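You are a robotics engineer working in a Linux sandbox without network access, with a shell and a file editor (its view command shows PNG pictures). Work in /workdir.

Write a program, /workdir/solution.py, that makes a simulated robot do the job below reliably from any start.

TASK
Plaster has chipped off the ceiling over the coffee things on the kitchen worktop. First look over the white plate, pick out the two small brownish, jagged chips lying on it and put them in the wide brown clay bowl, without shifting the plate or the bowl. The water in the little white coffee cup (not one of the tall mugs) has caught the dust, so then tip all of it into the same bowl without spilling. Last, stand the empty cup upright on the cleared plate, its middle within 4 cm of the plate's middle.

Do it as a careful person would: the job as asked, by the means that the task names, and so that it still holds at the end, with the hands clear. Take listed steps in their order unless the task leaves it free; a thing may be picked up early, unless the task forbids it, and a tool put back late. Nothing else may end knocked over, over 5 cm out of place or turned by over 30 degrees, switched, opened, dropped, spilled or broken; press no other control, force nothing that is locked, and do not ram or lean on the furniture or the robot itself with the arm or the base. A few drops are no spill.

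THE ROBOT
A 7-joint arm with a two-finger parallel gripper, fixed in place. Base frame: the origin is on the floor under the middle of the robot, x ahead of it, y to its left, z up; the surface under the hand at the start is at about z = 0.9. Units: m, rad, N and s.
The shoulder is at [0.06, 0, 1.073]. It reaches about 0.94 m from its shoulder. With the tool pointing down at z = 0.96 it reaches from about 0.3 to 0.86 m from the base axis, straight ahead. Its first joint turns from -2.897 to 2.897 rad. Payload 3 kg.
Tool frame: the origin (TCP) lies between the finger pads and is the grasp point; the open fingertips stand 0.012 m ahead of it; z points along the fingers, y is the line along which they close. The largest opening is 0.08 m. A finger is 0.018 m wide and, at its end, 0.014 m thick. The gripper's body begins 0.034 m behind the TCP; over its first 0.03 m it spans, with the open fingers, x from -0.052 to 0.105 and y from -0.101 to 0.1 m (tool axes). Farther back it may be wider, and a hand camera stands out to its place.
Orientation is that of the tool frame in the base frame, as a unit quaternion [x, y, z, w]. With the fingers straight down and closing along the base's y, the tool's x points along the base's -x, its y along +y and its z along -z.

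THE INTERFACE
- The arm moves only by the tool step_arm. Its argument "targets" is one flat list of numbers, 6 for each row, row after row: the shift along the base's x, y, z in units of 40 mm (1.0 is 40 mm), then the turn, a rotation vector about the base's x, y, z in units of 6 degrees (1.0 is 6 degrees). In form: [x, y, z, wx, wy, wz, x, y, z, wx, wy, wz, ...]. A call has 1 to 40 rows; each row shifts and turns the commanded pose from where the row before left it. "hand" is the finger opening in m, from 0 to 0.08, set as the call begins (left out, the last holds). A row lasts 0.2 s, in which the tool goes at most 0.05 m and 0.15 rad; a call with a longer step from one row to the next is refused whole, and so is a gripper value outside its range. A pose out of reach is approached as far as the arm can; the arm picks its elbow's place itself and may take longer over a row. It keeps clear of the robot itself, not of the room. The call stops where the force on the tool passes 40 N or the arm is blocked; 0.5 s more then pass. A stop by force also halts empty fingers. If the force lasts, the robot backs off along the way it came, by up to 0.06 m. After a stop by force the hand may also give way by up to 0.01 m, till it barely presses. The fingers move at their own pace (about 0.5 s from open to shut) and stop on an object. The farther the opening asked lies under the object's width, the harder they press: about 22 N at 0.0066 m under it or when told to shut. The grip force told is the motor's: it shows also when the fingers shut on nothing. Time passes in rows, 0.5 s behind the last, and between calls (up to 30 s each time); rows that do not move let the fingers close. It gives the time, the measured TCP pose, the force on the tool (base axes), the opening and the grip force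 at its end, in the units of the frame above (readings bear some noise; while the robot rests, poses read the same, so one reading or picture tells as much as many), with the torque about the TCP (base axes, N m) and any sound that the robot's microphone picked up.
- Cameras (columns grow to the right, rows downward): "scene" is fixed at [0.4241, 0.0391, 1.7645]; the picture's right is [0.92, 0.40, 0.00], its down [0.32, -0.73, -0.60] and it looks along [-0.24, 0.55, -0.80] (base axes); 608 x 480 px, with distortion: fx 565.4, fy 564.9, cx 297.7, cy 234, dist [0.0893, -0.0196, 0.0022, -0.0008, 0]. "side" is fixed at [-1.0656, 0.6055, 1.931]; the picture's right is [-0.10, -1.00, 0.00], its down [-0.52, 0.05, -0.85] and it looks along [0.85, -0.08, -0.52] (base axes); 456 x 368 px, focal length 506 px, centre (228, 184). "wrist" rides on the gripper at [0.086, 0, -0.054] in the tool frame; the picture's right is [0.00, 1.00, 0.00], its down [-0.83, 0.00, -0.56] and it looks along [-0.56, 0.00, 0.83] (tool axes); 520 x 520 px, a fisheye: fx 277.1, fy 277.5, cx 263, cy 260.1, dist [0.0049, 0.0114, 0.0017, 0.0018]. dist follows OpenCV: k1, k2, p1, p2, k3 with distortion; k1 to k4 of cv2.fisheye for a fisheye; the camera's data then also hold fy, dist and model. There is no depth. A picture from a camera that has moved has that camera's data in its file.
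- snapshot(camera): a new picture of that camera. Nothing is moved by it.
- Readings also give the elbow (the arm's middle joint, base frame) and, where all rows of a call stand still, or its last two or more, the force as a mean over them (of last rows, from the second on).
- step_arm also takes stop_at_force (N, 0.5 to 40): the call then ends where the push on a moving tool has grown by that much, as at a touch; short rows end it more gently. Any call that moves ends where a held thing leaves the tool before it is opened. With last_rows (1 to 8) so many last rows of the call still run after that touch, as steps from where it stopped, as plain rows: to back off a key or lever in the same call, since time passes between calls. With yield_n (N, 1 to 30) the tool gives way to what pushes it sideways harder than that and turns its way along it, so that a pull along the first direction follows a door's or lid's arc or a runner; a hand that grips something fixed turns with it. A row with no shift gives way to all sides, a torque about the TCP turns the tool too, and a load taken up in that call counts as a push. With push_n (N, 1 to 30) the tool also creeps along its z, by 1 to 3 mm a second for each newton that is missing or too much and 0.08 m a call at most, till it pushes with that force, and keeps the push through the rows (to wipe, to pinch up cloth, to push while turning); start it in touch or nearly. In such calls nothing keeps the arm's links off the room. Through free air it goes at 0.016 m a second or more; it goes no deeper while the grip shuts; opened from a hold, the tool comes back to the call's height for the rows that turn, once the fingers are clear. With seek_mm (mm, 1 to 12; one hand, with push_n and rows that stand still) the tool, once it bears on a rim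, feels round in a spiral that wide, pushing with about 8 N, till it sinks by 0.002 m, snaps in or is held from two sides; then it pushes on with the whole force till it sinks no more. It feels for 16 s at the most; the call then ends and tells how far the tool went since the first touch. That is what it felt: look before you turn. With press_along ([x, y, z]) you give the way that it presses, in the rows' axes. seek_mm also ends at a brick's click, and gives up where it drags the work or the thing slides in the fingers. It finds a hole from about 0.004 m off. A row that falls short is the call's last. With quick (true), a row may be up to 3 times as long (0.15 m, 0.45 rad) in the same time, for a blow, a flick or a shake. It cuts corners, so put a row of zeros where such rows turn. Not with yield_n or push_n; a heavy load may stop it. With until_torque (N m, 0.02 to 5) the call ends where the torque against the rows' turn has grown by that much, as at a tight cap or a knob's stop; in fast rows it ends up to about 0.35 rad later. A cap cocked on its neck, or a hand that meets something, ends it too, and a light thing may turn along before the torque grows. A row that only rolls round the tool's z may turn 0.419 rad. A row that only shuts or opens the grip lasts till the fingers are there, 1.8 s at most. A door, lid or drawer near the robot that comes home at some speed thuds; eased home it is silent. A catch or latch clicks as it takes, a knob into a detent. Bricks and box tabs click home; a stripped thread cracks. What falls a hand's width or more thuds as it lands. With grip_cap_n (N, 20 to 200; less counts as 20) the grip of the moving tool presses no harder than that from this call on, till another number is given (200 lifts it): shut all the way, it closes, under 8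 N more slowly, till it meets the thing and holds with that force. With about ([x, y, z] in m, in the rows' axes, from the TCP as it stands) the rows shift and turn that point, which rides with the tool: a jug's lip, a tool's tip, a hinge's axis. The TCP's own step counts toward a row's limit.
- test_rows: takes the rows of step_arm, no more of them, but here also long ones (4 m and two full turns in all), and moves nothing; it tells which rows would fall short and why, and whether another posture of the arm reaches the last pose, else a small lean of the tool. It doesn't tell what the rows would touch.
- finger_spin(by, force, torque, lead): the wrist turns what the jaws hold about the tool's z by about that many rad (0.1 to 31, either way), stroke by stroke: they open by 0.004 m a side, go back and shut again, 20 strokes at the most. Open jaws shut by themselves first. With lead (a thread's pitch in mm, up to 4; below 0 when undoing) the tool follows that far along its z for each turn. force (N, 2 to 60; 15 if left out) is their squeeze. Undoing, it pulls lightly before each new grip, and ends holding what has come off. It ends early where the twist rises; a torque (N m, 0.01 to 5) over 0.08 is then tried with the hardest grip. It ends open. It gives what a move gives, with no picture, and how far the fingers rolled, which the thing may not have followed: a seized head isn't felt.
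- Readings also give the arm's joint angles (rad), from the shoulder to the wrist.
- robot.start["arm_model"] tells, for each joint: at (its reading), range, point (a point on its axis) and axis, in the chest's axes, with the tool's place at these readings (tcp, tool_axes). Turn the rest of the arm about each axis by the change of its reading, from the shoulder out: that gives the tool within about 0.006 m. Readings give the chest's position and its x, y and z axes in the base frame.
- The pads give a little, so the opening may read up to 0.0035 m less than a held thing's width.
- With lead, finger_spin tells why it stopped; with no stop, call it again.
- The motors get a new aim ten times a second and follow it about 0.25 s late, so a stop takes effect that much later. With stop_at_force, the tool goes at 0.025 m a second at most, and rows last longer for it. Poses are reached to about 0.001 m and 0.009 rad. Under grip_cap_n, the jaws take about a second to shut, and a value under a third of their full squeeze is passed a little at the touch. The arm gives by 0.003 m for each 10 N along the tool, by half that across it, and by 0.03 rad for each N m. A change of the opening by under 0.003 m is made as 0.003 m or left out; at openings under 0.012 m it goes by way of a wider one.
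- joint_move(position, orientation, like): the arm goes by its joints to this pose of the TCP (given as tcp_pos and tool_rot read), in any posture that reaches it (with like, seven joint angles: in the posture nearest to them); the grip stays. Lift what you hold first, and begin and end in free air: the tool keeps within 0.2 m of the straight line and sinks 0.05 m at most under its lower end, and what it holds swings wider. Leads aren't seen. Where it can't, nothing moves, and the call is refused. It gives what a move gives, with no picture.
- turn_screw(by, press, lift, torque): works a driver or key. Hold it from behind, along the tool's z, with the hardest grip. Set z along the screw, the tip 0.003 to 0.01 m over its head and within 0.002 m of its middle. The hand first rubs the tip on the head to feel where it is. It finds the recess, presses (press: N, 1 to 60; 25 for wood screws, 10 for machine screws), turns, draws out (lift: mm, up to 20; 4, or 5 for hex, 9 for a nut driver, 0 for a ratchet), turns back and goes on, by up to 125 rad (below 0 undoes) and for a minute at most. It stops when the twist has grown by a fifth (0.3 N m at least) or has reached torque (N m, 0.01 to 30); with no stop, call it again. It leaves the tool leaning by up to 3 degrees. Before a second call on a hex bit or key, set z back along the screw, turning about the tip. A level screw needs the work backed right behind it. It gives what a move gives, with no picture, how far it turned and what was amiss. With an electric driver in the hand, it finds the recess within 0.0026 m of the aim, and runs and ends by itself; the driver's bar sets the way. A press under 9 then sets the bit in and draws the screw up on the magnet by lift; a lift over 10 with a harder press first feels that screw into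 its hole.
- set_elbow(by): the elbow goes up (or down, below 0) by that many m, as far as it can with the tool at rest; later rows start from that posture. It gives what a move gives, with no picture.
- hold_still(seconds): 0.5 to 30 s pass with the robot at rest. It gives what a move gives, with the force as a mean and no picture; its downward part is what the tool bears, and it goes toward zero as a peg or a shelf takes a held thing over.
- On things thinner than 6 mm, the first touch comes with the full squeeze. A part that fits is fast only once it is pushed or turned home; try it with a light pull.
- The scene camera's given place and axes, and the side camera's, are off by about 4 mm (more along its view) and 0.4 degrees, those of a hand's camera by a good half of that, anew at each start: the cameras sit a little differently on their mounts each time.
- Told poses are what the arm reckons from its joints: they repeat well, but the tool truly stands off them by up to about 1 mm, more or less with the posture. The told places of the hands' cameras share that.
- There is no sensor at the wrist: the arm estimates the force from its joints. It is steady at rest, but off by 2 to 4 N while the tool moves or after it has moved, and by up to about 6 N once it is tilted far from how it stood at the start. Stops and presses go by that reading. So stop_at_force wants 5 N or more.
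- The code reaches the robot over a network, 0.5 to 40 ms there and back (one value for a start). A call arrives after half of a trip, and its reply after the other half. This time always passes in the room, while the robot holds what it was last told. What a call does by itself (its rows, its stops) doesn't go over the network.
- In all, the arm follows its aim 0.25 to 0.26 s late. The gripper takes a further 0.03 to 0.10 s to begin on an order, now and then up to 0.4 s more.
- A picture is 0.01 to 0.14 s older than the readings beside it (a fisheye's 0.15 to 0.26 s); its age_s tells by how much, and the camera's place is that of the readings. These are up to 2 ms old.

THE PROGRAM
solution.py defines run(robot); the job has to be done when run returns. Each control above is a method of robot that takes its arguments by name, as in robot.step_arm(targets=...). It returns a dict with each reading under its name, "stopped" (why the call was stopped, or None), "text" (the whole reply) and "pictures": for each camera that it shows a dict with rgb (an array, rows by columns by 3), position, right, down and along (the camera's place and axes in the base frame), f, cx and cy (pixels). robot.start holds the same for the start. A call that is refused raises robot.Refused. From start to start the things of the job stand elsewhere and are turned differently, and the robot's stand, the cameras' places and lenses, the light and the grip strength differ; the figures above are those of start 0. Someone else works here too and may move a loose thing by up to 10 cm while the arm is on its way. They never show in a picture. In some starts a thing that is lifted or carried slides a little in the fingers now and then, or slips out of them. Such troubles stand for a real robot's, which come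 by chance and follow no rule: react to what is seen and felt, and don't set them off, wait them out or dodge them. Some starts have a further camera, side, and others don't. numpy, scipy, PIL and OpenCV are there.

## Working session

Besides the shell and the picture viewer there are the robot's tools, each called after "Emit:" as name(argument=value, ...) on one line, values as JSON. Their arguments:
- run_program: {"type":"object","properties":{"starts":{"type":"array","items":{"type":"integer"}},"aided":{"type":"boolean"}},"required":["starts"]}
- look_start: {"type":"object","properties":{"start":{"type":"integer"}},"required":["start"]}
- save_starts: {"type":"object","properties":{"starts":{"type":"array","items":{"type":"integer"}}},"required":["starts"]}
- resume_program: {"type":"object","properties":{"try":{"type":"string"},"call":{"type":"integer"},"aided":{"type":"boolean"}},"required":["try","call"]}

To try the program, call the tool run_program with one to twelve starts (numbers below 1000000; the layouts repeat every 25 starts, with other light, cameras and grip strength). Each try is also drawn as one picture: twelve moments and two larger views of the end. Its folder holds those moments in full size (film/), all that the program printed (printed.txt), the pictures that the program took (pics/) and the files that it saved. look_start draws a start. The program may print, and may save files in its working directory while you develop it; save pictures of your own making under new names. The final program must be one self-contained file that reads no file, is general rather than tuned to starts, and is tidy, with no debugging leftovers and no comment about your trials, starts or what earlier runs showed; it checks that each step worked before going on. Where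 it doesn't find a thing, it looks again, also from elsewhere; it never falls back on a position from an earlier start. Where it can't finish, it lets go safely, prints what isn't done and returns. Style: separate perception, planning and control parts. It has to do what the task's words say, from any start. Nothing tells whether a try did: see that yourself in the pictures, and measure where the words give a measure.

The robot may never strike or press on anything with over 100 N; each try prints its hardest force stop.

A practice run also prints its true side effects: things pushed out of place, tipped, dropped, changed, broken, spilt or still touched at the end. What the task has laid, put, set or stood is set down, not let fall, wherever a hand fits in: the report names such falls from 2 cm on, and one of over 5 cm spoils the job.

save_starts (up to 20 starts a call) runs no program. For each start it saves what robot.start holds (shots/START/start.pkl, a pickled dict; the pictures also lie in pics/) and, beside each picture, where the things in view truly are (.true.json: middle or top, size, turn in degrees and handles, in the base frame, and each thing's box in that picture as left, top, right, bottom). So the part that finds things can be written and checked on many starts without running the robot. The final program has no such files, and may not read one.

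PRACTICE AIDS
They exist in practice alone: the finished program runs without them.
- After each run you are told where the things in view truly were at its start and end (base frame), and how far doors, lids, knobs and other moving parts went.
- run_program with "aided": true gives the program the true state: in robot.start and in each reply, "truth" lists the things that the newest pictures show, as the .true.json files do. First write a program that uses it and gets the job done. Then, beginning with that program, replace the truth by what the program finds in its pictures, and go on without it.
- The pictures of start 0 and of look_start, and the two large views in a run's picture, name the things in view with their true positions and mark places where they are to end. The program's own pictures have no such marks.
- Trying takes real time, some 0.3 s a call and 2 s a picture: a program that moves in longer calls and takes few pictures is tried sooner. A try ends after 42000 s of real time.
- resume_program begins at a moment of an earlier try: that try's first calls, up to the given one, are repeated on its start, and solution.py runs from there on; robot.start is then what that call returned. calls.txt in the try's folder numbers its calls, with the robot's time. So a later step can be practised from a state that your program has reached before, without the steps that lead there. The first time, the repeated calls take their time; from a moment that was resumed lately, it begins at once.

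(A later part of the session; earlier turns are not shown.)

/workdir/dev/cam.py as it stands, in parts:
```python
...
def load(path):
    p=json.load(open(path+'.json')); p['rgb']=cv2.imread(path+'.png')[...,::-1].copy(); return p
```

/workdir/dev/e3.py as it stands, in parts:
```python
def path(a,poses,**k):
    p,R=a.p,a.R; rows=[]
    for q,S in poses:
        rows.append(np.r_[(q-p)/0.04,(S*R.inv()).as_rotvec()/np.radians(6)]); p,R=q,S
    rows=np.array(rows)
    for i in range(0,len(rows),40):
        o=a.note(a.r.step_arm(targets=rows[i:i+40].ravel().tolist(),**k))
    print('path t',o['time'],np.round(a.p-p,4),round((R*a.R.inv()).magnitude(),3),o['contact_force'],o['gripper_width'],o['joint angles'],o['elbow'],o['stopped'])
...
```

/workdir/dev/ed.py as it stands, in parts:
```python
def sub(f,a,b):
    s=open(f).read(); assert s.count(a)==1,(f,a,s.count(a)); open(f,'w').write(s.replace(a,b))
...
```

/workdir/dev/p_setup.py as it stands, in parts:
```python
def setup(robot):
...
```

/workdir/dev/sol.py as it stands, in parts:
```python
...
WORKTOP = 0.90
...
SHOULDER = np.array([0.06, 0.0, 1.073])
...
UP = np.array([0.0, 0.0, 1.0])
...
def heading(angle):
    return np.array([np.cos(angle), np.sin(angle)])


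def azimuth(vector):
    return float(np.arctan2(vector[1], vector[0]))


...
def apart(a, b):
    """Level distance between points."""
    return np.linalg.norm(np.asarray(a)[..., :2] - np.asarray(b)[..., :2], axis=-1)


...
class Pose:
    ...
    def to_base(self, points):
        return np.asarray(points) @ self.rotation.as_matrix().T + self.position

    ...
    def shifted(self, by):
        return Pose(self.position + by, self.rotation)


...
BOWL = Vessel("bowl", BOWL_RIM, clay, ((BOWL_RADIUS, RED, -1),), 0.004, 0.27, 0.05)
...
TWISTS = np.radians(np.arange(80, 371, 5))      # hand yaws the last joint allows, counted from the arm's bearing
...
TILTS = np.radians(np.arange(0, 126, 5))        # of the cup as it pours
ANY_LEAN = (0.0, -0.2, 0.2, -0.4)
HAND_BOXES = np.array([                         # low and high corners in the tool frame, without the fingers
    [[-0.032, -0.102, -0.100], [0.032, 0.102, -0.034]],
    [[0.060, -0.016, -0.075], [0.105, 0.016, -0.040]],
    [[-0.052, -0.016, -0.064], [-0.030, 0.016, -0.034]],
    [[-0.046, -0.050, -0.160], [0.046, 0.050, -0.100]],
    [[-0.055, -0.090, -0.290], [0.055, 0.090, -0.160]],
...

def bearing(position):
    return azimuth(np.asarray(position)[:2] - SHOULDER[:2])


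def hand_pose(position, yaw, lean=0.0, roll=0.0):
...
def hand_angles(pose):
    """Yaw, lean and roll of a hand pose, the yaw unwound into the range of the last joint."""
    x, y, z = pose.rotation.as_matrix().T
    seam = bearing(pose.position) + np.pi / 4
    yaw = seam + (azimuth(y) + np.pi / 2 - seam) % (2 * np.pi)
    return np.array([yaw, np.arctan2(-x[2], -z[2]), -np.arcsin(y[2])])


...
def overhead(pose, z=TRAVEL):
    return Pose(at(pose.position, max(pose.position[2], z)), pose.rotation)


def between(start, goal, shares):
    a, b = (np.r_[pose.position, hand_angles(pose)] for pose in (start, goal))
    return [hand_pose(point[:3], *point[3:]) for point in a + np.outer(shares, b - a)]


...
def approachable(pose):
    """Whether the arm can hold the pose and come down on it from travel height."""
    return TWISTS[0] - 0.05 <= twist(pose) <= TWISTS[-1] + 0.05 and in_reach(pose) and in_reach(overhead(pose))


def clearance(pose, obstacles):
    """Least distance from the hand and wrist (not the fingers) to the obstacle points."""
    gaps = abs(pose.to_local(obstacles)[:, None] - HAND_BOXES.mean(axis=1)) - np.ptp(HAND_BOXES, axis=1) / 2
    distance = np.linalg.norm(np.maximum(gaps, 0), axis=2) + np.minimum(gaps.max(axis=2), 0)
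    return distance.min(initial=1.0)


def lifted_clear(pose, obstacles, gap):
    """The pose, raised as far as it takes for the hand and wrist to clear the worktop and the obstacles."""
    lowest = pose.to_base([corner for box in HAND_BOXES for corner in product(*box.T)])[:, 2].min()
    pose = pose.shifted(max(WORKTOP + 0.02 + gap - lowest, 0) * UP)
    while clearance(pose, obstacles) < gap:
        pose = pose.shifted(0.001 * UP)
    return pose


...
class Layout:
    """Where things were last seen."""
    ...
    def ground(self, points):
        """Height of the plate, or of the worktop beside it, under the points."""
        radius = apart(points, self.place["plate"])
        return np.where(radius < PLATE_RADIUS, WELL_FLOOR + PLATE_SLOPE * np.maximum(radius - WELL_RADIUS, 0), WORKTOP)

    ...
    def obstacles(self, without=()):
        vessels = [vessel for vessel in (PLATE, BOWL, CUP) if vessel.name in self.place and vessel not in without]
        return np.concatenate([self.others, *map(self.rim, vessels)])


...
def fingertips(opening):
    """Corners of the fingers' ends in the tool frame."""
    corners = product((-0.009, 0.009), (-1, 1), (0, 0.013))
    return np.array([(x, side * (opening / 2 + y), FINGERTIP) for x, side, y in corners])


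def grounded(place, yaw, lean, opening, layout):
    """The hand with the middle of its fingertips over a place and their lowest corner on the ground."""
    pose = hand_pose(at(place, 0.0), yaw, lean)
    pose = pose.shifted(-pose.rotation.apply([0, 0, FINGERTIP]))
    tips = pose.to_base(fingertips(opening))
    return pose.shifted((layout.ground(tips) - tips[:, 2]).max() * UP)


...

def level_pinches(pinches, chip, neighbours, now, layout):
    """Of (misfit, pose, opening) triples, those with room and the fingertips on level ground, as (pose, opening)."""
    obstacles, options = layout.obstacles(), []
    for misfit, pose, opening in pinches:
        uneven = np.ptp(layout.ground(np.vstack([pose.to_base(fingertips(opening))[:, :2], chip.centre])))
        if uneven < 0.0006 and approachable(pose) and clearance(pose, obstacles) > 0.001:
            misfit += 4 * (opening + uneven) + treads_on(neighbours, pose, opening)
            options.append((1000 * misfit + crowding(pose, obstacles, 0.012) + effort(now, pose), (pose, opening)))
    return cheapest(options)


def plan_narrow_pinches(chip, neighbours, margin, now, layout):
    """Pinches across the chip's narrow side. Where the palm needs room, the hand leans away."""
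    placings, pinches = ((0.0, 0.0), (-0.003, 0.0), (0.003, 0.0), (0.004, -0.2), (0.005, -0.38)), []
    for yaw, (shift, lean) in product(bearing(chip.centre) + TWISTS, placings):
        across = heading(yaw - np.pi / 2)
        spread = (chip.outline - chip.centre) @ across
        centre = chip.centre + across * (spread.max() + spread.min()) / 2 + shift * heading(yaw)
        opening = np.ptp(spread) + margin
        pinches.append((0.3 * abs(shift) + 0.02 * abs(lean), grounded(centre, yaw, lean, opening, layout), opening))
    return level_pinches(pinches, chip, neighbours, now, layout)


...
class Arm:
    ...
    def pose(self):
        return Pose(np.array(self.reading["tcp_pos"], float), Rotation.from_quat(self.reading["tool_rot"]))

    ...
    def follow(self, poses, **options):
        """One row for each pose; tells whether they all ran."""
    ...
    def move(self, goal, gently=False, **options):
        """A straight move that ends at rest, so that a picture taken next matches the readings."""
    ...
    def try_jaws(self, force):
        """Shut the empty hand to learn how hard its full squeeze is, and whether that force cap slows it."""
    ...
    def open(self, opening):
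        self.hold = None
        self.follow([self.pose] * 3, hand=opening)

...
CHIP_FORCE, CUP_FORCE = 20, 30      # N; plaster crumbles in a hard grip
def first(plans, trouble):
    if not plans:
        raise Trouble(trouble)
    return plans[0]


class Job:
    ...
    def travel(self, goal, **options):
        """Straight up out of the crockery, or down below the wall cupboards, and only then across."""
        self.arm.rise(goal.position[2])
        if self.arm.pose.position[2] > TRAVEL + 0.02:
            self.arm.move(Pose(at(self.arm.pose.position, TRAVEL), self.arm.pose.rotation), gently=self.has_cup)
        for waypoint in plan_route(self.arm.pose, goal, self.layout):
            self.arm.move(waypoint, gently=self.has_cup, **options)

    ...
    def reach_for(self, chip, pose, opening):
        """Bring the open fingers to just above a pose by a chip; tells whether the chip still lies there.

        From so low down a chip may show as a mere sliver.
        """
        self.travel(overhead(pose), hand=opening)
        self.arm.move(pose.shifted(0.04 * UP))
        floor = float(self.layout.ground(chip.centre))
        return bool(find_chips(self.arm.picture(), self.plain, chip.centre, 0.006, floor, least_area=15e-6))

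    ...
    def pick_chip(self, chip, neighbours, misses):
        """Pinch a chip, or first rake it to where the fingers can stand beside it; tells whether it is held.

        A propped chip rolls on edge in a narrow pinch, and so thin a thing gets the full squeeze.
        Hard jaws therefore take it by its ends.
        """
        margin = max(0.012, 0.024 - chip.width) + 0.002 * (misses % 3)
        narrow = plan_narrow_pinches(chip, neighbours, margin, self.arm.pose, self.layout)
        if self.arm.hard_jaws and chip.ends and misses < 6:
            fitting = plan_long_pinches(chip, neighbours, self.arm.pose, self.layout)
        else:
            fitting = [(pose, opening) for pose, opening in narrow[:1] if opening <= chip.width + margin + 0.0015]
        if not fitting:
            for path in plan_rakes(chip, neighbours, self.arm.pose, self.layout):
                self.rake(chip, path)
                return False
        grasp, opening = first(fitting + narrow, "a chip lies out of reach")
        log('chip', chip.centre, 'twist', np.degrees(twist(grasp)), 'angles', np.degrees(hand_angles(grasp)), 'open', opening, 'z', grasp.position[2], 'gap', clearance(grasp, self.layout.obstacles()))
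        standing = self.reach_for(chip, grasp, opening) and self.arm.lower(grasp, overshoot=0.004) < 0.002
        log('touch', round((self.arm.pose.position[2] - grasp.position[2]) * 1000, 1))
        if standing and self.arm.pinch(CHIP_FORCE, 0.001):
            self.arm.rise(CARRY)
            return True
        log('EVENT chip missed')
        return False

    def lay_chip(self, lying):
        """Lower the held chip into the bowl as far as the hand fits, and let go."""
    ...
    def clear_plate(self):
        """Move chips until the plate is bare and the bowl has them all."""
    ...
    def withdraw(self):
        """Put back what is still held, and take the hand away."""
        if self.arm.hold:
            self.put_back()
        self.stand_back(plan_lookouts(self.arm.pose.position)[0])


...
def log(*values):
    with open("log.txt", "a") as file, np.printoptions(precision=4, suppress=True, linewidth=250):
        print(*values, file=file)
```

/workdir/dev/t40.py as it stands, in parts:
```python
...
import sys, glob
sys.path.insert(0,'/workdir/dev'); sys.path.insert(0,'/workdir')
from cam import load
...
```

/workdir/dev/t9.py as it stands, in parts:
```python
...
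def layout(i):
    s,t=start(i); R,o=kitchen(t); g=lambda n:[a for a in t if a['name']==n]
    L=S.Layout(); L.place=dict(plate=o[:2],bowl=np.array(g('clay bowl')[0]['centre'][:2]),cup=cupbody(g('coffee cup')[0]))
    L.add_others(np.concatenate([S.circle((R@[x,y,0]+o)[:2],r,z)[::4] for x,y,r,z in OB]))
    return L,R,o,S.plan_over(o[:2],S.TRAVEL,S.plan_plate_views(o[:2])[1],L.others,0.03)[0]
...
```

```bash
cd /workdir && cat src/a_head.py && cat src/d_control.py && sed -n 1,62p src/e_job.py
```

```text
"""Clear two plaster chips into the clay bowl, empty the coffee cup there, stand the cup on the plate."""
from contextlib import suppress
from dataclasses import dataclass, replace
from itertools import product

import cv2
import numpy as np
from scipy.spatial import cKDTree
from scipy.spatial.transform import Rotation

# The worktop and the crockery (m); heights count from the floor.
WORKTOP = 0.90
PLATE_RADIUS, PLATE_RIM = 0.095, WORKTOP + 0.017
WELL_RADIUS, WELL_FLOOR, PLATE_SLOPE = 0.054, WORKTOP + 0.008, 0.255
BOWL_RADIUS, BOWL_BASE, BOWL_RIM, BOWL_FLOOR = 0.098, 0.05, WORKTOP + 0.061, WORKTOP + 0.006
CUP_RADIUS, CUP_FOOT, CUP_HEIGHT, HANDLE_REACH = 0.030, 0.020, 0.052, 0.052
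CHIPS, CHIP_HEIGHT = 2, 0.007
SPUR_POINT = 0.008          # by which a chip's spur reaches farther than it shows

# The robot (m).
SHOULDER = np.array([0.06, 0.0, 1.073])
MAST_BEARING = 142          # degrees from the shoulder to the camera mast on the robot's stand
UNDER_MAST_HEAD = 1.13      # tool height at which the wrist passes under the mast's head
FINGERTIP = 0.012
FULL_OPENING = 0.08

UP = np.array([0.0, 0.0, 1.0])
AROUND = np.linspace(0, 2 * np.pi, 90, endpoint=False)


def heading(angle):
    return np.array([np.cos(angle), np.sin(angle)])


def azimuth(vector):
    return float(np.arctan2(vector[1], vector[0]))


def wrap(angle):
    return (angle + np.pi) % (2 * np.pi) - np.pi


def at(xy, z):
    """Points over xy (one or many) at height z."""
    xy = np.asarray(xy, float)[..., :2]
    return np.concatenate([xy, np.broadcast_to(z, xy.shape[:-1])[..., None]], axis=-1)


def apart(a, b):
    """Level distance between points."""
    return np.linalg.norm(np.asarray(a)[..., :2] - np.asarray(b)[..., :2], axis=-1)


def circle(centre, radius, z):
    return at(centre + radius * heading(AROUND).T, z)


@dataclass
class Pose:
    position: np.ndarray
    rotation: Rotation

    def to_base(self, points):
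        return np.asarray(points) @ self.rotation.as_matrix().T + self.position

    def to_local(self, points):
        return (np.asarray(points) - self.position) @ self.rotation.as_matrix()

    def shifted(self, by):
        return Pose(self.position + by, self.rotation)



# ------------------------------------------------------------------- control

MOST_ROWS = 40
FINE_STEP, FINE_OPENING = 0.0031, 0.012     # the least change of the opening, and the least opening set directly
NO_CAP, HARD_SQUEEZE = 200, 28.5            # N; jaws that shut on nothing with more than that can crush plaster


class Trouble(Exception):
    """A step can't be done."""


class Slipped(Trouble):
    """The held thing has left the fingers."""


@dataclass
class Hold:
    """Where a thing was gripped, the opening then, and the opening under which it is gone."""
    grasp: Pose
    opening: float
    least_opening: float


class Arm:
    """Moves the hand, and keeps the newest readings."""

    def __init__(self, robot):
        self.robot = robot
        self.reading = robot.start
        self.hold = None
        self.quick_jaws = self.hard_jaws = self.heard_crash = False
        self.camera_offset = np.zeros(3)

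    @property
    def pose(self):
        return Pose(np.array(self.reading["tcp_pos"], float), Rotation.from_quat(self.reading["tool_rot"]))

    @property
    def opening(self):
        return self.reading["gripper_width"]

    @property
    def has_slid(self):
        """Whether the fingers bear on another part of the held thing than they gripped."""
        return abs(self.opening - self.hold.opening) > 0.001

    def picture(self, camera="wrist"):
        data = self.robot.snapshot(camera=camera)["pictures"][camera]
        return Picture(data, self.pose, self.opening, self.camera_offset) if camera == "wrist" else Picture(data)

    def _rows(self, poses):
        return [float(value) for a, b in zip([self.pose, *poses], poses) for value in (
            *(b.position - a.position) / 0.04, *(b.rotation * a.rotation.inv()).as_rotvec() / np.radians(6))]

    def can_follow(self, poses):
        return "fall short" not in self.robot.test_rows(targets=self._rows(poses))["text"]

    def is_at(self, goal):
        return (np.linalg.norm(self.pose.position - goal.position) < 0.005
                and (goal.rotation * self.pose.rotation.inv()).magnitude() < 0.05)

    def follow(self, poses, **options):
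        """One row for each pose; tells whether they all ran."""
        for begin in range(0, len(poses), MOST_ROWS):
            self.reading = self.robot.step_arm(targets=self._rows(poses[begin:begin + MOST_ROWS]), **options)
            log('  rows', len(poses), self.reading['tcp_pos'], 'err', np.round((self.pose.position - poses[min(begin + 40, len(poses)) - 1].position) * 1000, 1), 'F', self.reading['contact_force'], 'w', self.opening, self.reading['gripper_force'], 'q', self.reading['joint angles'], 'el', self.reading['elbow'], self.reading['stopped'] or '')
            self.heard_crash |= "crash" in self.reading["text"]
            if self.hold and self.opening < self.hold.least_opening:
                self.hold = None
                raise Slipped("it keeps slipping out of the fingers")
            if self.reading["stopped"]:
                return False
        return True

    def move(self, goal, gently=False, **options):
        """A straight move that ends at rest, so that a picture taken next matches the readings."""
        stride, turn = (0.022, 0.11) if gently else (0.045, 0.13)
        for _ in range(4):
            path = straight_path(self.pose, goal, stride, turn)
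            if len(path) > MOST_ROWS - 2:
                self.move(path[len(path) // 2], gently, **options)
                continue
            self.follow(path + [goal] * 2, **options)
            if self.is_at(goal):
                return
        raise Trouble("the arm doesn't get where it has to go")

    def swing(self, goal):
        """Through free air by the joints, to arrive with the elbow upright; tells whether there was a way."""
        upright = [bearing(goal.position), -0.6, 0.0, 2.3, 0.0, 1.1, float(np.pi - twist(goal))]
        with suppress(self.robot.Refused):
            self.reading = self.robot.joint_move(position=goal.position.tolist(),
                                                 orientation=goal.rotation.as_quat().tolist(), like=upright)
        log('swing', self.reading['time'], self.reading['joint angles'], self.is_at(goal), self.reading['stopped'])
        return self.is_at(goal)

    def rise(self, z=TRAVEL):
        if self.pose.position[2] < z - 0.006:
            self.move(overhead(self.pose, z), gently=True)

    def lower(self, goal, overshoot=0.0, creep=0.009):
        """Feel the way down to the goal, or that far past it; gives the height over the goal where this ended.

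        From the creep height on it goes a millimetre a row. The force reading drifts while the arm moves,
        so an early stop counts only if it comes again.
        """
        stop = np.inf
        for _ in range(5):
            height = self.pose.position[2] - goal.position[2]
            heights = np.r_[np.arange(height - 0.005, creep, -0.005), np.arange(min(creep, height), -overshoot, -0.001)]
            free = self.follow([goal.shifted(UP * z) for z in (*heights, -overshoot)], stop_at_force=5)
            height = self.pose.position[2] - goal.position[2]
            if free or height < 0.002 or abs(height - stop) < 0.002:
                break
            creep, stop = max(creep, height + 0.004), height
            self.follow([self.pose.shifted(0.004 * UP)] * 2)
        return height

    def grip(self, force, least_opening, lift=(0,) * 6):
        """Shut the fingers with that force, then pass those heights; tells whether something that wide is held."""
        grasp = self.pose
        poses = [grasp.shifted(z * UP) for z in lift]
        self.follow(poses, hand=0.0, grip_cap_n=force)
        if self.reading["gripper_force"] < force / 2:
            self.follow(poses[-1:] * 3, hand=0.0)
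        if self.opening > least_opening:
            self.hold = Hold(grasp, self.opening, least_opening)
        return self.hold is not None

    def try_jaws(self, force):
        """Shut the empty hand to learn how hard its full squeeze is, and whether that force cap slows it."""
        self.open(0.02)
        self.follow([self.pose] * 2, hand=0.0, grip_cap_n=NO_CAP)
        self.hard_jaws = self.reading["gripper_force"] > HARD_SQUEEZE
        log('hard', self.hard_jaws, self.reading["gripper_force"])
        self.open(FULL_OPENING)
        began = self.reading["time"]
        self.follow([self.pose], hand=0.0, grip_cap_n=force)
        self.quick_jaws = self.reading["time"] - began < 2.3
        log('quick', self.quick_jaws, self.reading["time"] - began)
        self.open(FULL_OPENING)

    def pinch(self, force, least_opening):
        """Grip a flat, brittle thing and lift it before it can roll and jam on the ground; tells whether it is held.

        Quick jaws would strike it, so they close in by small steps until they touch.
        """
        if self.quick_jaws:
            steps = max(int((self.opening - FINE_OPENING) / FINE_STEP), 1)
            for opening in np.linspace(self.opening, FINE_OPENING, steps + 1)[1:]:
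                if self.reading["gripper_force"] < 4:
                    self.follow([self.pose] * 2, hand=float(opening))
        return self.grip(force, least_opening, lift=(0, 0.006, 0.013, 0.02, 0.02))

    def open(self, opening):
        self.hold = None
        self.follow([self.pose] * 3, hand=opening)

    def tip(self, path, seconds):
        """Slowly along a pouring path, wait at its end, and come back higher up; tells whether the end was reached."""
        slow = [pose for leg in zip(path, path[1:]) for pose in between(*leg, (1 / 3, 2 / 3, 1))]
        reached = self.follow(slow) and self.is_at(path[-1])
        if reached:
            self.reading = self.robot.hold_still(seconds=seconds)
            log('tipped', self.picture() and self.picture('scene') and '')
        last = int(np.argmin([(pose.rotation * self.pose.rotation.inv()).magnitude() for pose in path]))
        back = [overhead(pose) for pose in path[last::-1]]
        self.move(back[0], gently=True)
        self.follow(back)
        self.move(back[-1], gently=True)
        return reached


# ------------------------------------------------------------------- the job

CHIP_FORCE, CUP_FORCE = 20, 30      # N; plaster crumbles in a hard grip


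def first(plans, trouble):
    if not plans:
        raise Trouble(trouble)
    return plans[0]


class Job:
    def __init__(self, robot):
        self.arm = Arm(robot)
        self.layout = Layout()
        self.fixed_cameras = [name for name in robot.start["pictures"] if name != "wrist"]
        self.plain = None           # the plate's white in the hand camera
        self.cup_lean = None        # of the hand against the cup, while it has it
        self.pours = 0

    # Getting about and looking

    @property
    def has_cup(self):
        return self.arm.hold is not None and self.cup_lean is not None

    @property
    def release(self):
        """The opening at which the fingers are clear of what they hold."""
        return FULL_OPENING if self.has_cup else max(0.03, self.arm.opening + 0.01)

    def travel(self, goal, **options):
        """Straight up out of the crockery, or down below the wall cupboards, and only then across."""
        self.arm.rise(goal.position[2])
        if self.arm.pose.position[2] > TRAVEL + 0.02:
            self.arm.move(Pose(at(self.arm.pose.position, TRAVEL), self.arm.pose.rotation), gently=self.has_cup)
        for waypoint in plan_route(self.arm.pose, goal, self.layout):
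            self.arm.move(waypoint, gently=self.has_cup, **options)

    def get_ready(self):
        """From whatever posture the arm is in to a lookout."""
        lookout = plan_lookouts(self.arm.pose.position)[0]
        if not self.arm.swing(lookout) and self.arm.can_follow(plan_round_mast()):
            log('EVENT round the mast')
            for pose in plan_round_mast():
                self.arm.move(pose, gently=True)
            self.arm.move(lookout, gently=True)
            self.arm.swing(lookout)

    def stand_back(self, pose):
        """Out from under the wall cupboards, and only then up to a lookout."""
        self.arm.rise()
        if apart(self.arm.pose.position, SHOULDER) > apart(pose.position, SHOULDER) + 0.01:
            self.arm.move(Pose(at(pose.position, self.arm.pose.position[2]), self.arm.pose.rotation), gently=True)
        self.arm.move(pose, gently=True)

    def lookouts(self):
        """Pictures from ever more places: the fixed cameras, then the hand camera from high up."""
        for camera in self.fixed_cameras:
            yield self.arm.picture(camera)
```

```bash
cd /workdir && ls runs | tail -14 && cat runs/091_start720/printed.txt && sed -n 38,75p runs/091_start720/calls.txt | cut -c1-150 && cat dev/p_setup.py && cat dev/build.sh
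```

```text
090_start4
090_start703
091_start712
091_start713
091_start714
091_start715
091_start716
091_start717
091_start718
091_start719
091_start720
091_start721
091_start722
091_start723
A chip slipped out of the fingers.
Stopped: a chip lies out of reach. Not done: putting the chips in the bowl, emptying the cup and standing it on the plate.
38 60.3 s step_arm
39 61.8 s step_arm
40 61.9 s snapshot
41 64.6 s step_arm
42 64.6 s snapshot
43 66.0 s step_arm
44 67.5 s step_arm
45 67.5 s snapshot
46 71.5 s step_arm
47 73.9 s step_arm
48 75.8 s step_arm
49 78.5 s step_arm
50 78.5 s snapshot
51 84.7 s step_arm
52 86.0 s step_arm
53 88.3 s step_arm
54 89.4 s step_arm
55 89.4 s snapshot
56 92.1 s step_arm
57 92.1 s snapshot
58 94.9 s step_arm
59 94.9 s snapshot
60 96.7 s step_arm
61 96.7 s snapshot
62 101.6 s step_arm
63 105.3 s step_arm

def setup(robot):
    job = Job(robot); arm = job.arm
    truth = robot.snapshot(camera='scene')['truth']
    for name, key in (('side plate', 'plate'), ('clay bowl', 'bowl')):
        job.layout.place[key] = np.array([t for t in truth if t['name'] == name][0]['centre'][:2])
    arm.rise(); pair = []
    for pose in plan_plate_views(job.layout.place['plate']):
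        arm.move(pose, hand=0.08); pair.append(arm.picture())
    arm.camera_offset = camera_offset(pair, job.layout.place['plate'])
    job.plain = plate_colour(pair[1], job.layout.place['plate'])
    return job, arm

def true_chip(robot, near):
    chips = [t for t in robot.snapshot(camera='wrist')['truth'] if t['name'] == 'plaster flake']
    return min(chips, key=lambda t: apart(t['centre'], near))

cd /workdir; cat src/[a-z]_*.py > dev/sol.py
```

```bash
cd /workdir && sh dev/build.sh && cat > dev/t50.py <<'E'
import sys; sys.path.insert(0,'dev')
from sol import *
L=Layout(); L.place={'plate':np.array([5.,5.]),'bowl':np.array([0.,0.])}
rim=L.rim(BOWL)
corners=[c for box in HAND_BOXES for c in product(*box.T)]
for lean in (0,-.2,-.38,-.45,-.5,-.55,-.6,-.65,-.7,-.8,.2,.3,.4,.45):
    yaw=np.pi if lean<=0 else 0
    for d in np.arange(0.06,0.2,0.001):
        p=grounded(np.array([d,0]),yaw,lean,0.03,L)
        if all(clearance(q,rim)>0.001 for q in [p]) and clearance(p,rim)>0.001: 
            ok=all(clearance(grounded(np.array([e,0]),yaw,lean,0.03,L),rim)>0.001 for e in np.arange(d,0.2,0.002))
            if ok: break
    print(lean, round(d*1000), 'lowest', round((p.to_base(corners)[:,2].min()-WORKTOP)*1000,1))
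E
python dev/t50.py; ls runs/091_start720 runs/091_start720/pics | head -40
```

```text
0 199 lowest 46.0
-0.2 122 lowest 36.5
-0.38 113 lowest 26.8
-0.45 110 lowest 22.7
-0.5 107 lowest 19.8
-0.55 105 lowest 16.7
-0.6 102 lowest 13.7
-0.65 99 lowest 10.6
-0.7 96 lowest 7.5
-0.8 91 lowest 1.2
0.2 143 lowest 31.9
0.3 137 lowest 21.3
0.4 121 lowest 10.5
0.45 115 lowest 5.1
runs/091_start720:
calls.txt
film
film.png
pics
printed.txt
solution.py

runs/091_start720/pics:
000_scene.json
000_scene.png
000_side.json
000_side.png
000_wrist.json
000_wrist.png
002_scene.json
002_scene.png
004_wrist.json
004_wrist.png
007_wrist.json
007_wrist.png
009_wrist.json
009_wrist.png
011_wrist.json
011_wrist.png
013_wrist.json
013_wrist.png
014_scene.json
014_scene.png
015_scene.json
015_scene.png
016_side.json
016_side.png
017_wrist.json
017_wrist.png
018_scene.json
018_scene.png
021_wrist.json
021_wrist.png
024_wrist.json
```

```bash
cd /workdir && ls shots | head -60 | tr '\n' ' ' && ls shots/0 shots/0/pics 2>/dev/null; python - <<'E'
import json,glob
f=sorted(glob.glob('shots/0/**/*.true.json',recursive=True))
print(f)
print(open(f[0]).read()[:1500])
E
grep -n "tcp_pos\|position" runs/091_start720/pics/061_wrist.json | head; ls runs/091_start720/pics | tail -12
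```

```text
0 1 10 11 12 13 14 15 16 17 18 19 2 20 21 22 23 24 25 26 27 28 29 3 30 31 32 33 34 35 36 37 38 39 4 40 41 42 43 44 45 46 47 48 49 5 50 51 52 53 54 55 56 57 58 59 6 60 61 62 shots/0:
pics
start.pkl

shots/0/pics:
000_scene.json
000_scene.png
000_scene.true.json
000_side.json
000_side.png
000_side.true.json
000_wrist.json
000_wrist.png
000_wrist.true.json
['shots/0/pics/000_scene.true.json', 'shots/0/pics/000_side.true.json', 'shots/0/pics/000_wrist.true.json']
{"time_s": 0.0, "things": [{"name": "plaster flake", "centre": [0.179, 0.511, 0.91], "size": [0.031, 0.018, 0.007], "yaw": 0.0, "tilt": 14, "foot_top_z": [0.903, 0.918], "box": [268, 283, 281, 289]}, {"name": "clay bowl", "centre": [0.481, 0.532, 0.931], "size": [0.2, 0.19, 0.061], "yaw": 97.0, "tilt": 0, "foot_top_z": [0.9, 0.961], "box": [389, 270, 520, 387]}, {"name": "plaster flake", "centre": [0.24, 0.55, 0.91], "size": [0.031, 0.016, 0.007], "yaw": 1.0, "tilt": 15, "foot_top_z": [0.902, 0.917], "box": [311, 275, 322, 283]}, {"name": "coffee cup", "centre": [0.254, 0.681, 0.926], "size": [0.081, 0.059, 0.052], "yaw": 84.0, "tilt": 0, "foot_top_z": [0.9, 0.952], "box": [330, 203, 364, 241]}, {"name": "side plate", "centre": [0.21, 0.53, 0.908], "size": [0.19, 0.19, 0.017], "yaw": 0.0, "tilt": 0, "foot_top_z": [0.9, 0.917], "box": [240, 236, 349, 329]}, {"name": "cleaning cloth", "centre": [-0.14, 0.579, 0.905], "corners": [[-0.097, 0.636, 0.905], [-0.196, 0.623, 0.907], [-0.184, 0.525, 0.903], [-0.085, 0.538, 0.903]], "top_z": 0.921, "own_corners": [[-0.184, 0.525, 0.903], [-0.179, 0.523, 0.905], [-0.177, 0.524, 0.906], [-0.182, 0.527, 0.909]], "lies_open": 0.27, "box": [105, 179, 174, 228]}]}
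053_wrist.json
053_wrist.png
060_wrist.json
060_wrist.png
066_wrist.json
066_wrist.png
069_wrist.json
069_wrist.png
071_wrist.json
071_wrist.png
073_wrist.json
073_wrist.pnggrep: runs/091_start720/pics/061_wrist.json: No such file or directory
```

View /workdir/runs/091_start720/pics/061_wrist.png

```text
The path /workdir/runs/091_start720/pics/061_wrist.png does not exist. Please provide a valid path.
```

```bash
cd /workdir && cat > dev/t51.py <<'E'
import sys,json,glob; sys.path.insert(0,'dev')
from sol import *
lay={}
for s in range(63):
    for f in glob.glob(f'shots/{s}/pics/*.true.json'):
        for t in json.load(open(f))['things']:
            if t['name'] in('side plate','clay bowl','coffee cup') and 'centre' in t:
                lay.setdefault(s%25,{}).setdefault(t['name'],np.array(t['centre'][:2]))
import pickle; pickle.dump(lay,open('/tmp/lay.pkl','wb'))
for k in sorted(lay):
    v=lay[k]; p,b=v.get('side plate'),v.get('clay bowl')
    if p is None or b is None: print(k,v); continue
    print(k,p,b,'gap',round((apart(p,b)-0.193)*1000),'reach bowl',round(float(apart(b,SHOULDER)),3),'twist toward bowl',round(np.degrees((azimuth(b-p)-bearing((p+b)/2))%(2*np.pi))))
E
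python dev/t51.py
```

```text
0 [0.21 0.53] [0.481 0.532] gap 78 reach bowl 0.678 twist toward bowl 299
1 [0.16 0.58] [0.423 0.573] gap 70 reach bowl 0.678 twist toward bowl 290
2 [0.26 0.53] [0.553 0.55 ] gap 101 reach bowl 0.739 twist toward bowl 307
3 [0.26 0.53] [0.541 0.539] gap 88 reach bowl 0.722 twist toward bowl 304
4 [0.26 0.48] [0.486 0.443] gap 36 reach bowl 0.615 twist toward bowl 295
5 [0.26 0.53] [0.554 0.584] gap 106 reach bowl 0.765 twist toward bowl 312
6 [0.16 0.58] [0.438 0.618] gap 88 reach bowl 0.724 twist toward bowl 300
7 [0.21 0.53] [0.429 0.469] gap 34 reach bowl 0.597 twist toward bowl 282
8 [0.26 0.58] [0.545 0.536] gap 95 reach bowl 0.723 twist toward bowl 293
9 [0.21 0.58] [0.447 0.519] gap 52 reach bowl 0.647 twist toward bowl 282
10 [0.26 0.53] [0.526 0.535] gap 73 reach bowl 0.709 twist toward bowl 303
11 [0.26 0.58] [0.488 0.574] gap 35 reach bowl 0.716 twist toward bowl 297
12 [0.21 0.53] [0.458 0.619] gap 70 reach bowl 0.736 twist toward bowl 315
13 [0.21 0.48] [0.485 0.503] gap 83 reach bowl 0.659 twist toward bowl 305
14 [0.21 0.53] [0.47  0.472] gap 73 reach bowl 0.625 twist toward bowl 287
15 [0.488 0.262] [0.704 0.105] gap 74 reach bowl 0.653 twist toward bowl 305
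16 [0.21 0.58] [0.454 0.657] gap 63 reach bowl 0.766 twist toward bowl 311
17 [0.16 0.53] [0.404 0.561] gap 53 reach bowl 0.658 twist toward bowl 299
18 [0.26 0.53] [0.49  0.515] gap 37 reach bowl 0.671 twist toward bowl 297
19 [0.26 0.48] [0.527 0.454] gap 75 reach bowl 0.651 twist toward bowl 300
20 [0.21 0.48] [0.487 0.517] gap 86 reach bowl 0.671 twist toward bowl 308
21 [0.21 0.48] [0.47  0.486] gap 67 reach bowl 0.636 twist toward bowl 301
22 [0.26 0.58] [0.515 0.576] gap 62 reach bowl 0.734 twist toward bowl 299
23 [0.453 0.226] [0.657 0.021] gap 96 reach bowl 0.597 twist toward bowl 301
24 [0.594 0.226] [0.829 0.078] gap 85 reach bowl 0.773 twist toward bowl 315
```

View /workdir/runs/091_start720/pics/073_wrist.png

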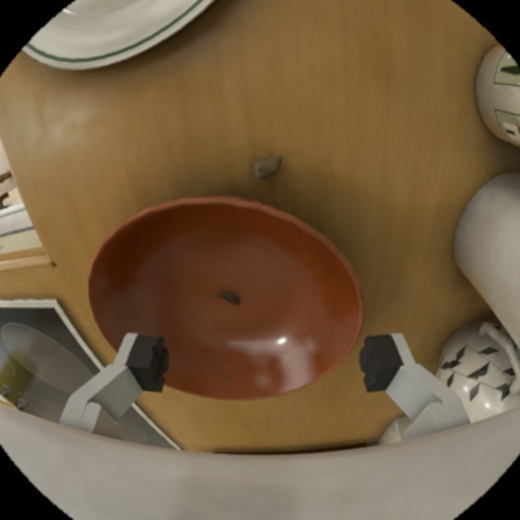

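```bash
cd /workdir && sed -n '/^class Chip/,/^def find_chips/p' src/b_perception.py && cat > dev/t52.py <<'E'
import sys,pickle; sys.path.insert(0,'dev')
from sol import *
import sol
lay=pickle.load(open('/tmp/lay.pkl','rb'))
corners=np.array([c for box in HAND_BOXES for c in product(*box.T)])
rng=np.random.default_rng(0)
def ok(c,L,placings):
    obs=L.obstacles()
    for shift,lean in placings:
        for yaw in bearing(c)+TWISTS:
            p=grounded(c+shift*heading(yaw),yaw,lean,0.032,L)
            if not approachable(p): continue
            if np.ptp(L.ground(np.vstack([p.to_base(fingertips(.032))[:,:2],c])))>0.0006: continue
            q=p.to_base(corners)
            if (q[:,2]-L.ground(q)).min()<0.002: continue
            if clearance(p,obs)>0.001: return True
    return False
old=((0.0, 0.0), (-0.003, 0.0), (0.003, 0.0), (0.004, -0.2), (0.005, -0.38))
new=((0.001,-0.38),(0.004,-0.5),(0.0,-0.5),(0.004,-0.6),(0.0,-0.6),(0.004,-0.7),(0,-0.7))
res=[]
for k,v in lay.items():
    L=Layout(); L.place={'plate':v['side plate'],'bowl':v['clay bowl']}
    p,b=L.place['plate'],L.place['bowl']
    for i in range(14):
        s=p+rng.uniform(-.04,.04,2); t=rng.uniform(0,1); c=s+(b-s)*t+rng.normal(0,.012,2)
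        while apart(c,p)<0.1 or apart(c,b)<0.1:
            s=p+rng.uniform(-.04,.04,2); t=rng.uniform(0,1); c=s+(b-s)*t+rng.normal(0,.012,2)
        a=ok(c,L,old); res.append((apart(c,b),apart(c,p),a,a or ok(c,L,new)))
r=np.array(res,float); print(len(r),r[:,2:].mean(0))
for lo in np.arange(.1,.15,.005):
    m=(r[:,0]>=lo)&(r[:,0]<lo+.005); print(round(lo*1000),m.sum(),r[m,2:].mean(0).round(2))
print('near plate',r[(r[:,1]<.105)&(r[:,0]>.125),2:].mean(0))
E
time python dev/t52.py
```

```text
class Chip:
    """The middle and outline of a chip's body; where it is propped on a spur, also its two ends."""
    centre: np.ndarray
    outline: np.ndarray
    ends: tuple

    @property
    def width(self):
        return np.ptp(self.outline @ heading(AROUND), axis=0).min()


def spur_ends(dark, middle, outline):
    """The point of the thin, dark spur that a chip is propped on, and the end opposite; empty if there is none.

    Seen from that point the chip's body lies to the right. The other way up the chip lies flat.
    """
    if len(dark) == 0:
        return ()
    point = dark[apart(dark, middle).argmax()]
    end = dark[apart(dark, point).argmax()]
    along = azimuth(end - point)
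    stands_out = 0.0015 < -cv2.pointPolygonTest(outline, point.tolist(), True) < 0.009
    propped = stands_out and (middle - point) @ heading(along - np.pi / 2) > 0
    return (point - SPUR_POINT * heading(along), end) if propped else ()


def find_chips(picture, plain, centre, radius, floor, least_area=50e-6):
350 [0.73428571 0.96285714]
100 32 [0.   0.62]
105 25 [0.   0.96]
110 19 [0. 1.]
115 32 [0.47 1.  ]
120 31 [1. 1.]
125 29 [1. 1.]
130 32 [1. 1.]
135 22 [1. 1.]
140 23 [1. 1.]
145 18 [1. 1.]
near plate [1. 1.]
real	0m10.819s
user	0m10.976s
sys	0m0.036s
```

```bash
cd /workdir && cat dev/ed.py && cat > /tmp/e1.py <<'E'
import sys; sys.path.insert(0,'/workdir/dev')
from ed import *
sub(C,'''ANY_LEAN = (0.0, -0.2, 0.2, -0.4)
''','''ANY_LEAN = (0.0, -0.2, 0.2, -0.4)
STEEP = -0.45                                   # lean past which the fingers reach in under the bowl's rim
# Placings of a pinch: how far the fingertips stand toward the camera side of a chip, and the hand's lean.
UPRIGHT = ((0.0, 0.0), (-0.003, 0.0), (0.003, 0.0), (0.004, -0.2), (0.005, -0.38))
UNDER_RIM = tuple(product((0.005, 0.002, 0.0), (-0.5, -0.6, -0.7)))
''')
sub(C,'''])


def bearing(position):''','''])
HAND_CORNERS = np.array([corner for box in HAND_BOXES for corner in product(*box.T)])


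def bearing(position):''')
sub(C,'''def between(start, goal, shares):''','''def raised(grasp, by):
    """That much higher on the way to a grasp: straight up, or back along the fingers where they lean steeply."""
    fingers = grasp.rotation.apply(UP)
    return grasp.shifted(by * (fingers / fingers[2] if hand_angles(grasp)[1] < STEEP else UP))


def between(start, goal, shares):''')
sub(C,'''    lowest = pose.to_base([corner for box in HAND_BOXES for corner in product(*box.T)])[:, 2].min()
''','''    lowest = pose.to_base(HAND_CORNERS)[:, 2].min()
''')
sub(C,'''        if uneven < 0.0006 and approachable(pose) and clearance(pose, obstacles) > 0.001:
''','''        if uneven < 0.0006 and has_room(pose, obstacles, layout):
''')
sub(C,'''def level_pinches(''','''def has_room(grasp, obstacles, layout):
    """Whether the arm can come down to a grasp with the hand clear of the obstacles and of the ground."""
    corners, way = grasp.to_base(HAND_CORNERS), [raised(grasp, by) for by in (0.0, 0.02, 0.04)]
    return ((corners[:, 2] > layout.ground(corners) + 0.002).all()
            and all(approachable(pose) and clearance(pose, obstacles) > 0.001 for pose in way))


def level_pinches(''')
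sub(C,'''def plan_narrow_pinches(chip, neighbours, margin, now, layout):
    """Pinches across the chip's narrow side. Where the palm needs room, the hand leans away."""
    placings, pinches = ((0.0, 0.0), (-0.003, 0.0), (0.003, 0.0), (0.004, -0.2), (0.005, -0.38)), []
''','''def plan_narrow_pinches(chip, neighbours, margin, placings, now, layout):
    """Pinches across the chip's narrow side. Where the palm needs room, the hand leans away."""
    pinches = []
''')
sub(C,'''        pinches.append((0.3 * abs(shift) + 0.02 * abs(lean), grounded(centre, yaw, lean, opening, layout), opening))
''','''        off_centre = abs(shift - 0.005) if lean < STEEP else abs(shift)
        pinches.append((0.3 * off_centre + 0.02 * abs(lean), grounded(centre, yaw, lean, opening, layout), opening))
''')
sub(D,'''[goal.shifted(UP * z) for z in (*heights, -overshoot)]''','''[raised(goal, z) for z in (*heights, -overshoot)]''')
sub(D,'''self.follow([self.pose.shifted(0.004 * UP)] * 2)''','''self.follow([raised(self.pose, 0.004)] * 2)''')
sub(D,'''[grasp.shifted(z * UP) for z in lift]''','''[raised(grasp, z) for z in lift]''')
sub(J,'''        self.travel(overhead(pose), hand=opening)
        self.arm.move(pose.shifted(0.04 * UP))
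''','''        near = raised(pose, 0.04)
        self.travel(overhead(near), hand=opening)
        self.arm.move(near)
''')
sub(J,'''        narrow = plan_narrow_pinches(chip, neighbours, margin, self.arm.pose, self.layout)
''','''        narrow = plan_narrow_pinches(chip, neighbours, margin, UPRIGHT, self.arm.pose, self.layout)
''')
sub(J,'''        grasp, opening = first(fitting + narrow, "a chip lies out of reach")
''','''        pinches = fitting + narrow or plan_narrow_pinches(chip, neighbours, margin, UNDER_RIM, self.arm.pose, self.layout)
        grasp, opening = first(pinches, "a chip lies out of reach")
''')
sub(J,'''        log('EVENT chip missed')
        return False
''','''        log('EVENT chip missed')
        self.arm.move(raised(grasp, 0.04))
        return False
''')
E
python /tmp/e1.py && sh dev/build.sh && cat > dev/p30.py <<'E'

def run(robot):
    job, arm = setup(robot)
    arm.try_jaws(CHIP_FORCE)
    def tr():
        t = robot.snapshot(camera='scene')['truth']
        return [(x['name'], x['centre']) for x in t if x['name'] in ('clay bowl', 'side plate', 'plaster flake')]
    print('TRUTH', tr())
    job.clear_plate()
    print('TRUTH', tr())
    job.withdraw()
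E
cat dev/sol.py dev/p_setup.py dev/p30.py > solution.py; cat src/f_debug.py
```

```text
def sub(f,a,b):
    s=open(f).read(); assert s.count(a)==1,(f,a,s.count(a)); open(f,'w').write(s.replace(a,b))
A,B,C,D,J=['/workdir/src/'+n for n in ('a_head.py','b_perception.py','c_planning.py','d_control.py','e_job.py')]


def log(*values):
    with open("log.txt", "a") as file, np.printoptions(precision=4, suppress=True, linewidth=250):
        print(*values, file=file)
```

Emit:
resume_program(try="091_start720", call=61, aided=true)

```text
start 720: the program crashed; ended at 177 s after 39 calls; force stops 0; side effects: none; picture: runs/092_start720/film.png
truly, at the start (base frame, m): plaster flake middle [0.179, 0.461, 0.91], turned 0.0 degrees; clay bowl middle [0.487, 0.517, 0.931], turned 68.0 degrees; plaster flake middle [0.24, 0.5, 0.91], turned 1.0 degrees; coffee cup middle [0.049, 0.454, 0.926], turned -164.0 degrees; side plate middle [0.21, 0.48, 0.908], turned 0.0 degrees
truly, at the end (base frame, m): plaster flake middle [0.399, 0.55, 0.902], turned -53.0 degrees; clay bowl middle [0.487, 0.517, 0.931], turned 68.0 degrees; plaster flake middle [0.497, 0.515, 0.909], turned 40.0 degrees; coffee cup middle [0.049, 0.454, 0.926], turned -164.0 degrees; side plate middle [0.211, 0.479, 0.908], turned 0.0 degrees; crock lid middle [0.455, 0.78, 1.086], turned 0.0 degrees; storage crock middle [0.455, 0.78, 0.985], turned 0.0 degrees; mug middle [0.346, 0.758, 0.947], turned 10.0 degrees; jug lid middle [0.63, 0.81, 1.043], turned 0.0 degrees; patterned jug middle [0.615, 0.805, 0.962], turned -160.0 degrees; mug middle [0.275, 0.849, 0.947], turned -20.0 degrees; mug middle [0.175, 0.831, 0.947], turned 80.0 degrees; oven timer dial middle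 [0.456, 0.23, 0.785], turned to -0.0 degrees (shut 0.0, open 270.0)
truly, parts that move: front left hob knob turns from 0 (shut) to 150 (open) degrees: 0 at the start, 0 to 0 on the way, 0 at the end; programme dial turns from 0 (shut) to 300 (open) degrees: 0 at the start, 0 to 0 on the way, 0 at the end; oven timer dial turns from 0 (shut) to 270 (open) degrees: -0 at the start, -0 to -0 on the way, -0 at the end
TRUTH [('plaster flake', [0.393, 0.562, 0.902]), ('clay bowl', [0.487, 0.517, 0.931]), ('plaster flake', [0.497, 0.515, 0.909]), ('side plate', [0.211, 0.479, 0.908])]
Traceback (most recent call last):
  File "solution.py", line 1310, in run
    job.clear_plate()
    ~~~~~~~~~~~~~~~^^
  File "solution.py", line 1146, in clear_plate
    if self.pick_chip(chip, chips, misses):
       ~~~~~~~~~~~~~~^^^^^^^^^^^^^^^^^^^^^
  File "solution.py", line 1105, in pick_chip
    grasp, opening = first(pinches, "a chip lies out of reach")
                     ~~~~~^^^^^^^^^^^^^^^^^^^^^^^^^^^^^^^^^^^^^
  File "solution.py", line 904, in first
    raise Trouble(trouble)
<run_path>.Trouble: a chip lies out of reach
```

```bash
cd /workdir && cut -c1-230 runs/092_start720/log.txt | tail -32
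```

```text
  rows 3 [0.2399, 0.4698, 1.04] err [0. 0. 0.] F [-0.3, -1.7, -0.1] w 0.0198 0.1 q [0.377, -0.143, 0.81, 2.269, 0.126, 0.972, 1.414] el [0.048, 0.0599, 1.3939] 
  rows 2 [0.2399, 0.4698, 1.04] err [0. 0. 0.] F [-0.3, -1.6, -0.2] w 0.0 23.4 q [0.377, -0.143, 0.81, 2.269, 0.126, 0.972, 1.414] el [0.048, 0.0599, 1.3939] 
hard False 23.4
  rows 3 [0.2399, 0.4698, 1.04] err [0. 0. 0.] F [-0.3, -1.7, -0.1] w 0.0798 0.0 q [0.377, -0.143, 0.81, 2.269, 0.126, 0.972, 1.414] el [0.048, 0.0599, 1.3939] 
  rows 1 [0.24, 0.4698, 1.04] err [0.1 0.  0. ] F [-0.3, -1.7, -0.1] w 0.0 0.0 q [0.377, -0.143, 0.81, 2.269, 0.126, 0.972, 1.414] el [0.048, 0.0599, 1.3939] 
quick False 3.0999999999999943
  rows 3 [0.2399, 0.4698, 1.04] err [-0.1  0.   0. ] F [-0.3, -1.6, -0.1] w 0.08 0.1 q [0.377, -0.143, 0.81, 2.269, 0.126, 0.972, 1.414] el [0.048, 0.0599, 1.3939] 
  rows 11 [0.5019, 0.5136, 1.0293] err [ 0.4  0.4 -0.7] F [-1.0, -1.2, 0.5] w 0.08 0.1 q [0.367, 0.504, 0.611, 1.573, -0.316, 1.164, 1.299] el [0.241, 0.12, 1.317] 
measure bowl 0.55 [0.4852 0.5182] 0.0975 0.9
  rows 11 [0.2407, 0.4831, 1.0302] err [-0.   0.2  0.2] F [0.0, -1.8, -0.8] w 0.08 0.0 q [0.372, -0.072, 0.831, 2.238, 0.066, 0.953, 1.035] el [0.068, 0.0691, 1.392] 
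measure plate 0.86 [0.2102 0.4799] 0.0949 1.0
in bowl 1 on plate []
  rows 8 [0.3479, 0.4985, 1.0303] err [ 0.2 -0.6  0.3] F [0.4, -1.8, 0.5] w 0.08 0.1 q [0.332, 0.164, 0.742, 2.021, -0.127, 1.002, 1.484] el [0.1471, 0.089, 1.375] 
  rows 6 [0.4294, 0.5546, 1.0303] err [-0.4  0.7  0.3] F [0.0, -1.9, -0.3] w 0.08 0.1 q [0.387, 0.497, 0.724, 1.623, -0.36, 1.159, 1.293] el [0.2289, 0.1282, 1.321] 
EVENT stray [0.39   0.5578] [array([0.3907, 0.5582])]
chip [0.3907 0.5582] twist 259.32452675930983 angles [319.3539 -40.107   -0.    ] open 0.02525199006581883 z 0.9149760654325532 gap 0.0029419510527333853
  rows 33 [0.3591, 0.585, 1.0303] err [-0.   0.   0.3] F [0.2, -1.4, -0.3] w 0.0248 0.1 q [0.684, 0.721, 0.862, 1.401, -1.066, 1.754, -0.81] el [0.213, 0.2058, 1.2749] 
  rows 5 [0.3592, 0.5852, 0.9553] err [0.1 0.2 0.3] F [0.9, 0.0, -0.3] w 0.0248 0.0 q [0.695, 0.794, 0.812, 1.468, -1.103, 1.651, -0.733] el [0.2259, 0.216, 1.254] 
  rows 20 [0.384, 0.5635, 0.9154] err [-3.2  2.7  4.4] F [-0.4, -0.8, 0.6] w 0.0248 0.1 q [0.623, 0.817, 0.806, 1.548, -1.148, 1.574, -0.703] el [0.2439, 0.2059, 1.247] stopped in row 18: the force on the tool changed by as much a
touch 0.4
  rows 5 [0.3711, 0.5747, 0.9357] err [-0.   0.2  0.3] F [0.0, -0.8, 0.0] w 0.0 19.7 q [0.654, 0.806, 0.815, 1.511, -1.127, 1.614, -0.716] el [0.2348, 0.21, 1.251] 
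EVENT chip missed
  rows 3 [0.359, 0.585, 0.955] err [-0.1  0.   0. ] F [1.1, 0.7, -1.2] w 0.0 19.2 q [0.688, 0.801, 0.822, 1.464, -1.103, 1.656, -0.73] el [0.2269, 0.216, 1.253] 
  rows 8 [0.3581, 0.5851, 1.0299] err [-0.9  0.1 -0.1] F [1.6, -1.4, 0.2] w 0.0 19.8 q [0.695, 0.71, 0.841, 1.407, -1.049, 1.742, -0.817] el [0.2111, 0.2061, 1.2771] 
  rows 11 [0.4746, 0.5282, 1.0302] err [1.  0.5 0.2] F [-0.6, -0.8, -0.7] w 0.0 19.6 q [0.063, 0.714, 1.112, 1.576, -0.663, 1.271, -1.171] el [0.2889, 0.0891, 1.288] 
measure bowl 0.46 [0.4879 0.5169] 0.0979 0.74
  rows 12 [0.1864, 0.4972, 1.0299] err [ 0.1 -0.9 -0.1] F [0.7, -0.8, -0.2] w 0.0 19.7 q [-0.34, 0.405, 1.738, 2.227, -0.468, 1.035, -0.827] el [0.1932, 0.039, 1.3691] 
measure plate 0.87 [0.2103 0.4801] 0.0952 1.0
in bowl 1 on plate []
  rows 35 [0.3486, 0.4985, 1.0298] err [-0.5  0.  -0.2] F [-0.5, -0.4, -0.4] w 0.08 0.1 q [0.099, 0.218, 0.991, 2.019, -0.218, 1.011, 1.545] el [0.1648, 0.0802, 1.372] 
  rows 6 [0.438, 0.5417, 1.03] err [0.7 0.1 0. ] F [-0.4, -1.5, -0.3] w 0.08 0.0 q [0.227, 0.543, 0.897, 1.646, -0.449, 1.175, 1.353] el [0.2479, 0.1088, 1.317] 
EVENT stray [0.3976 0.5463] [array([0.3983, 0.5463])]
```

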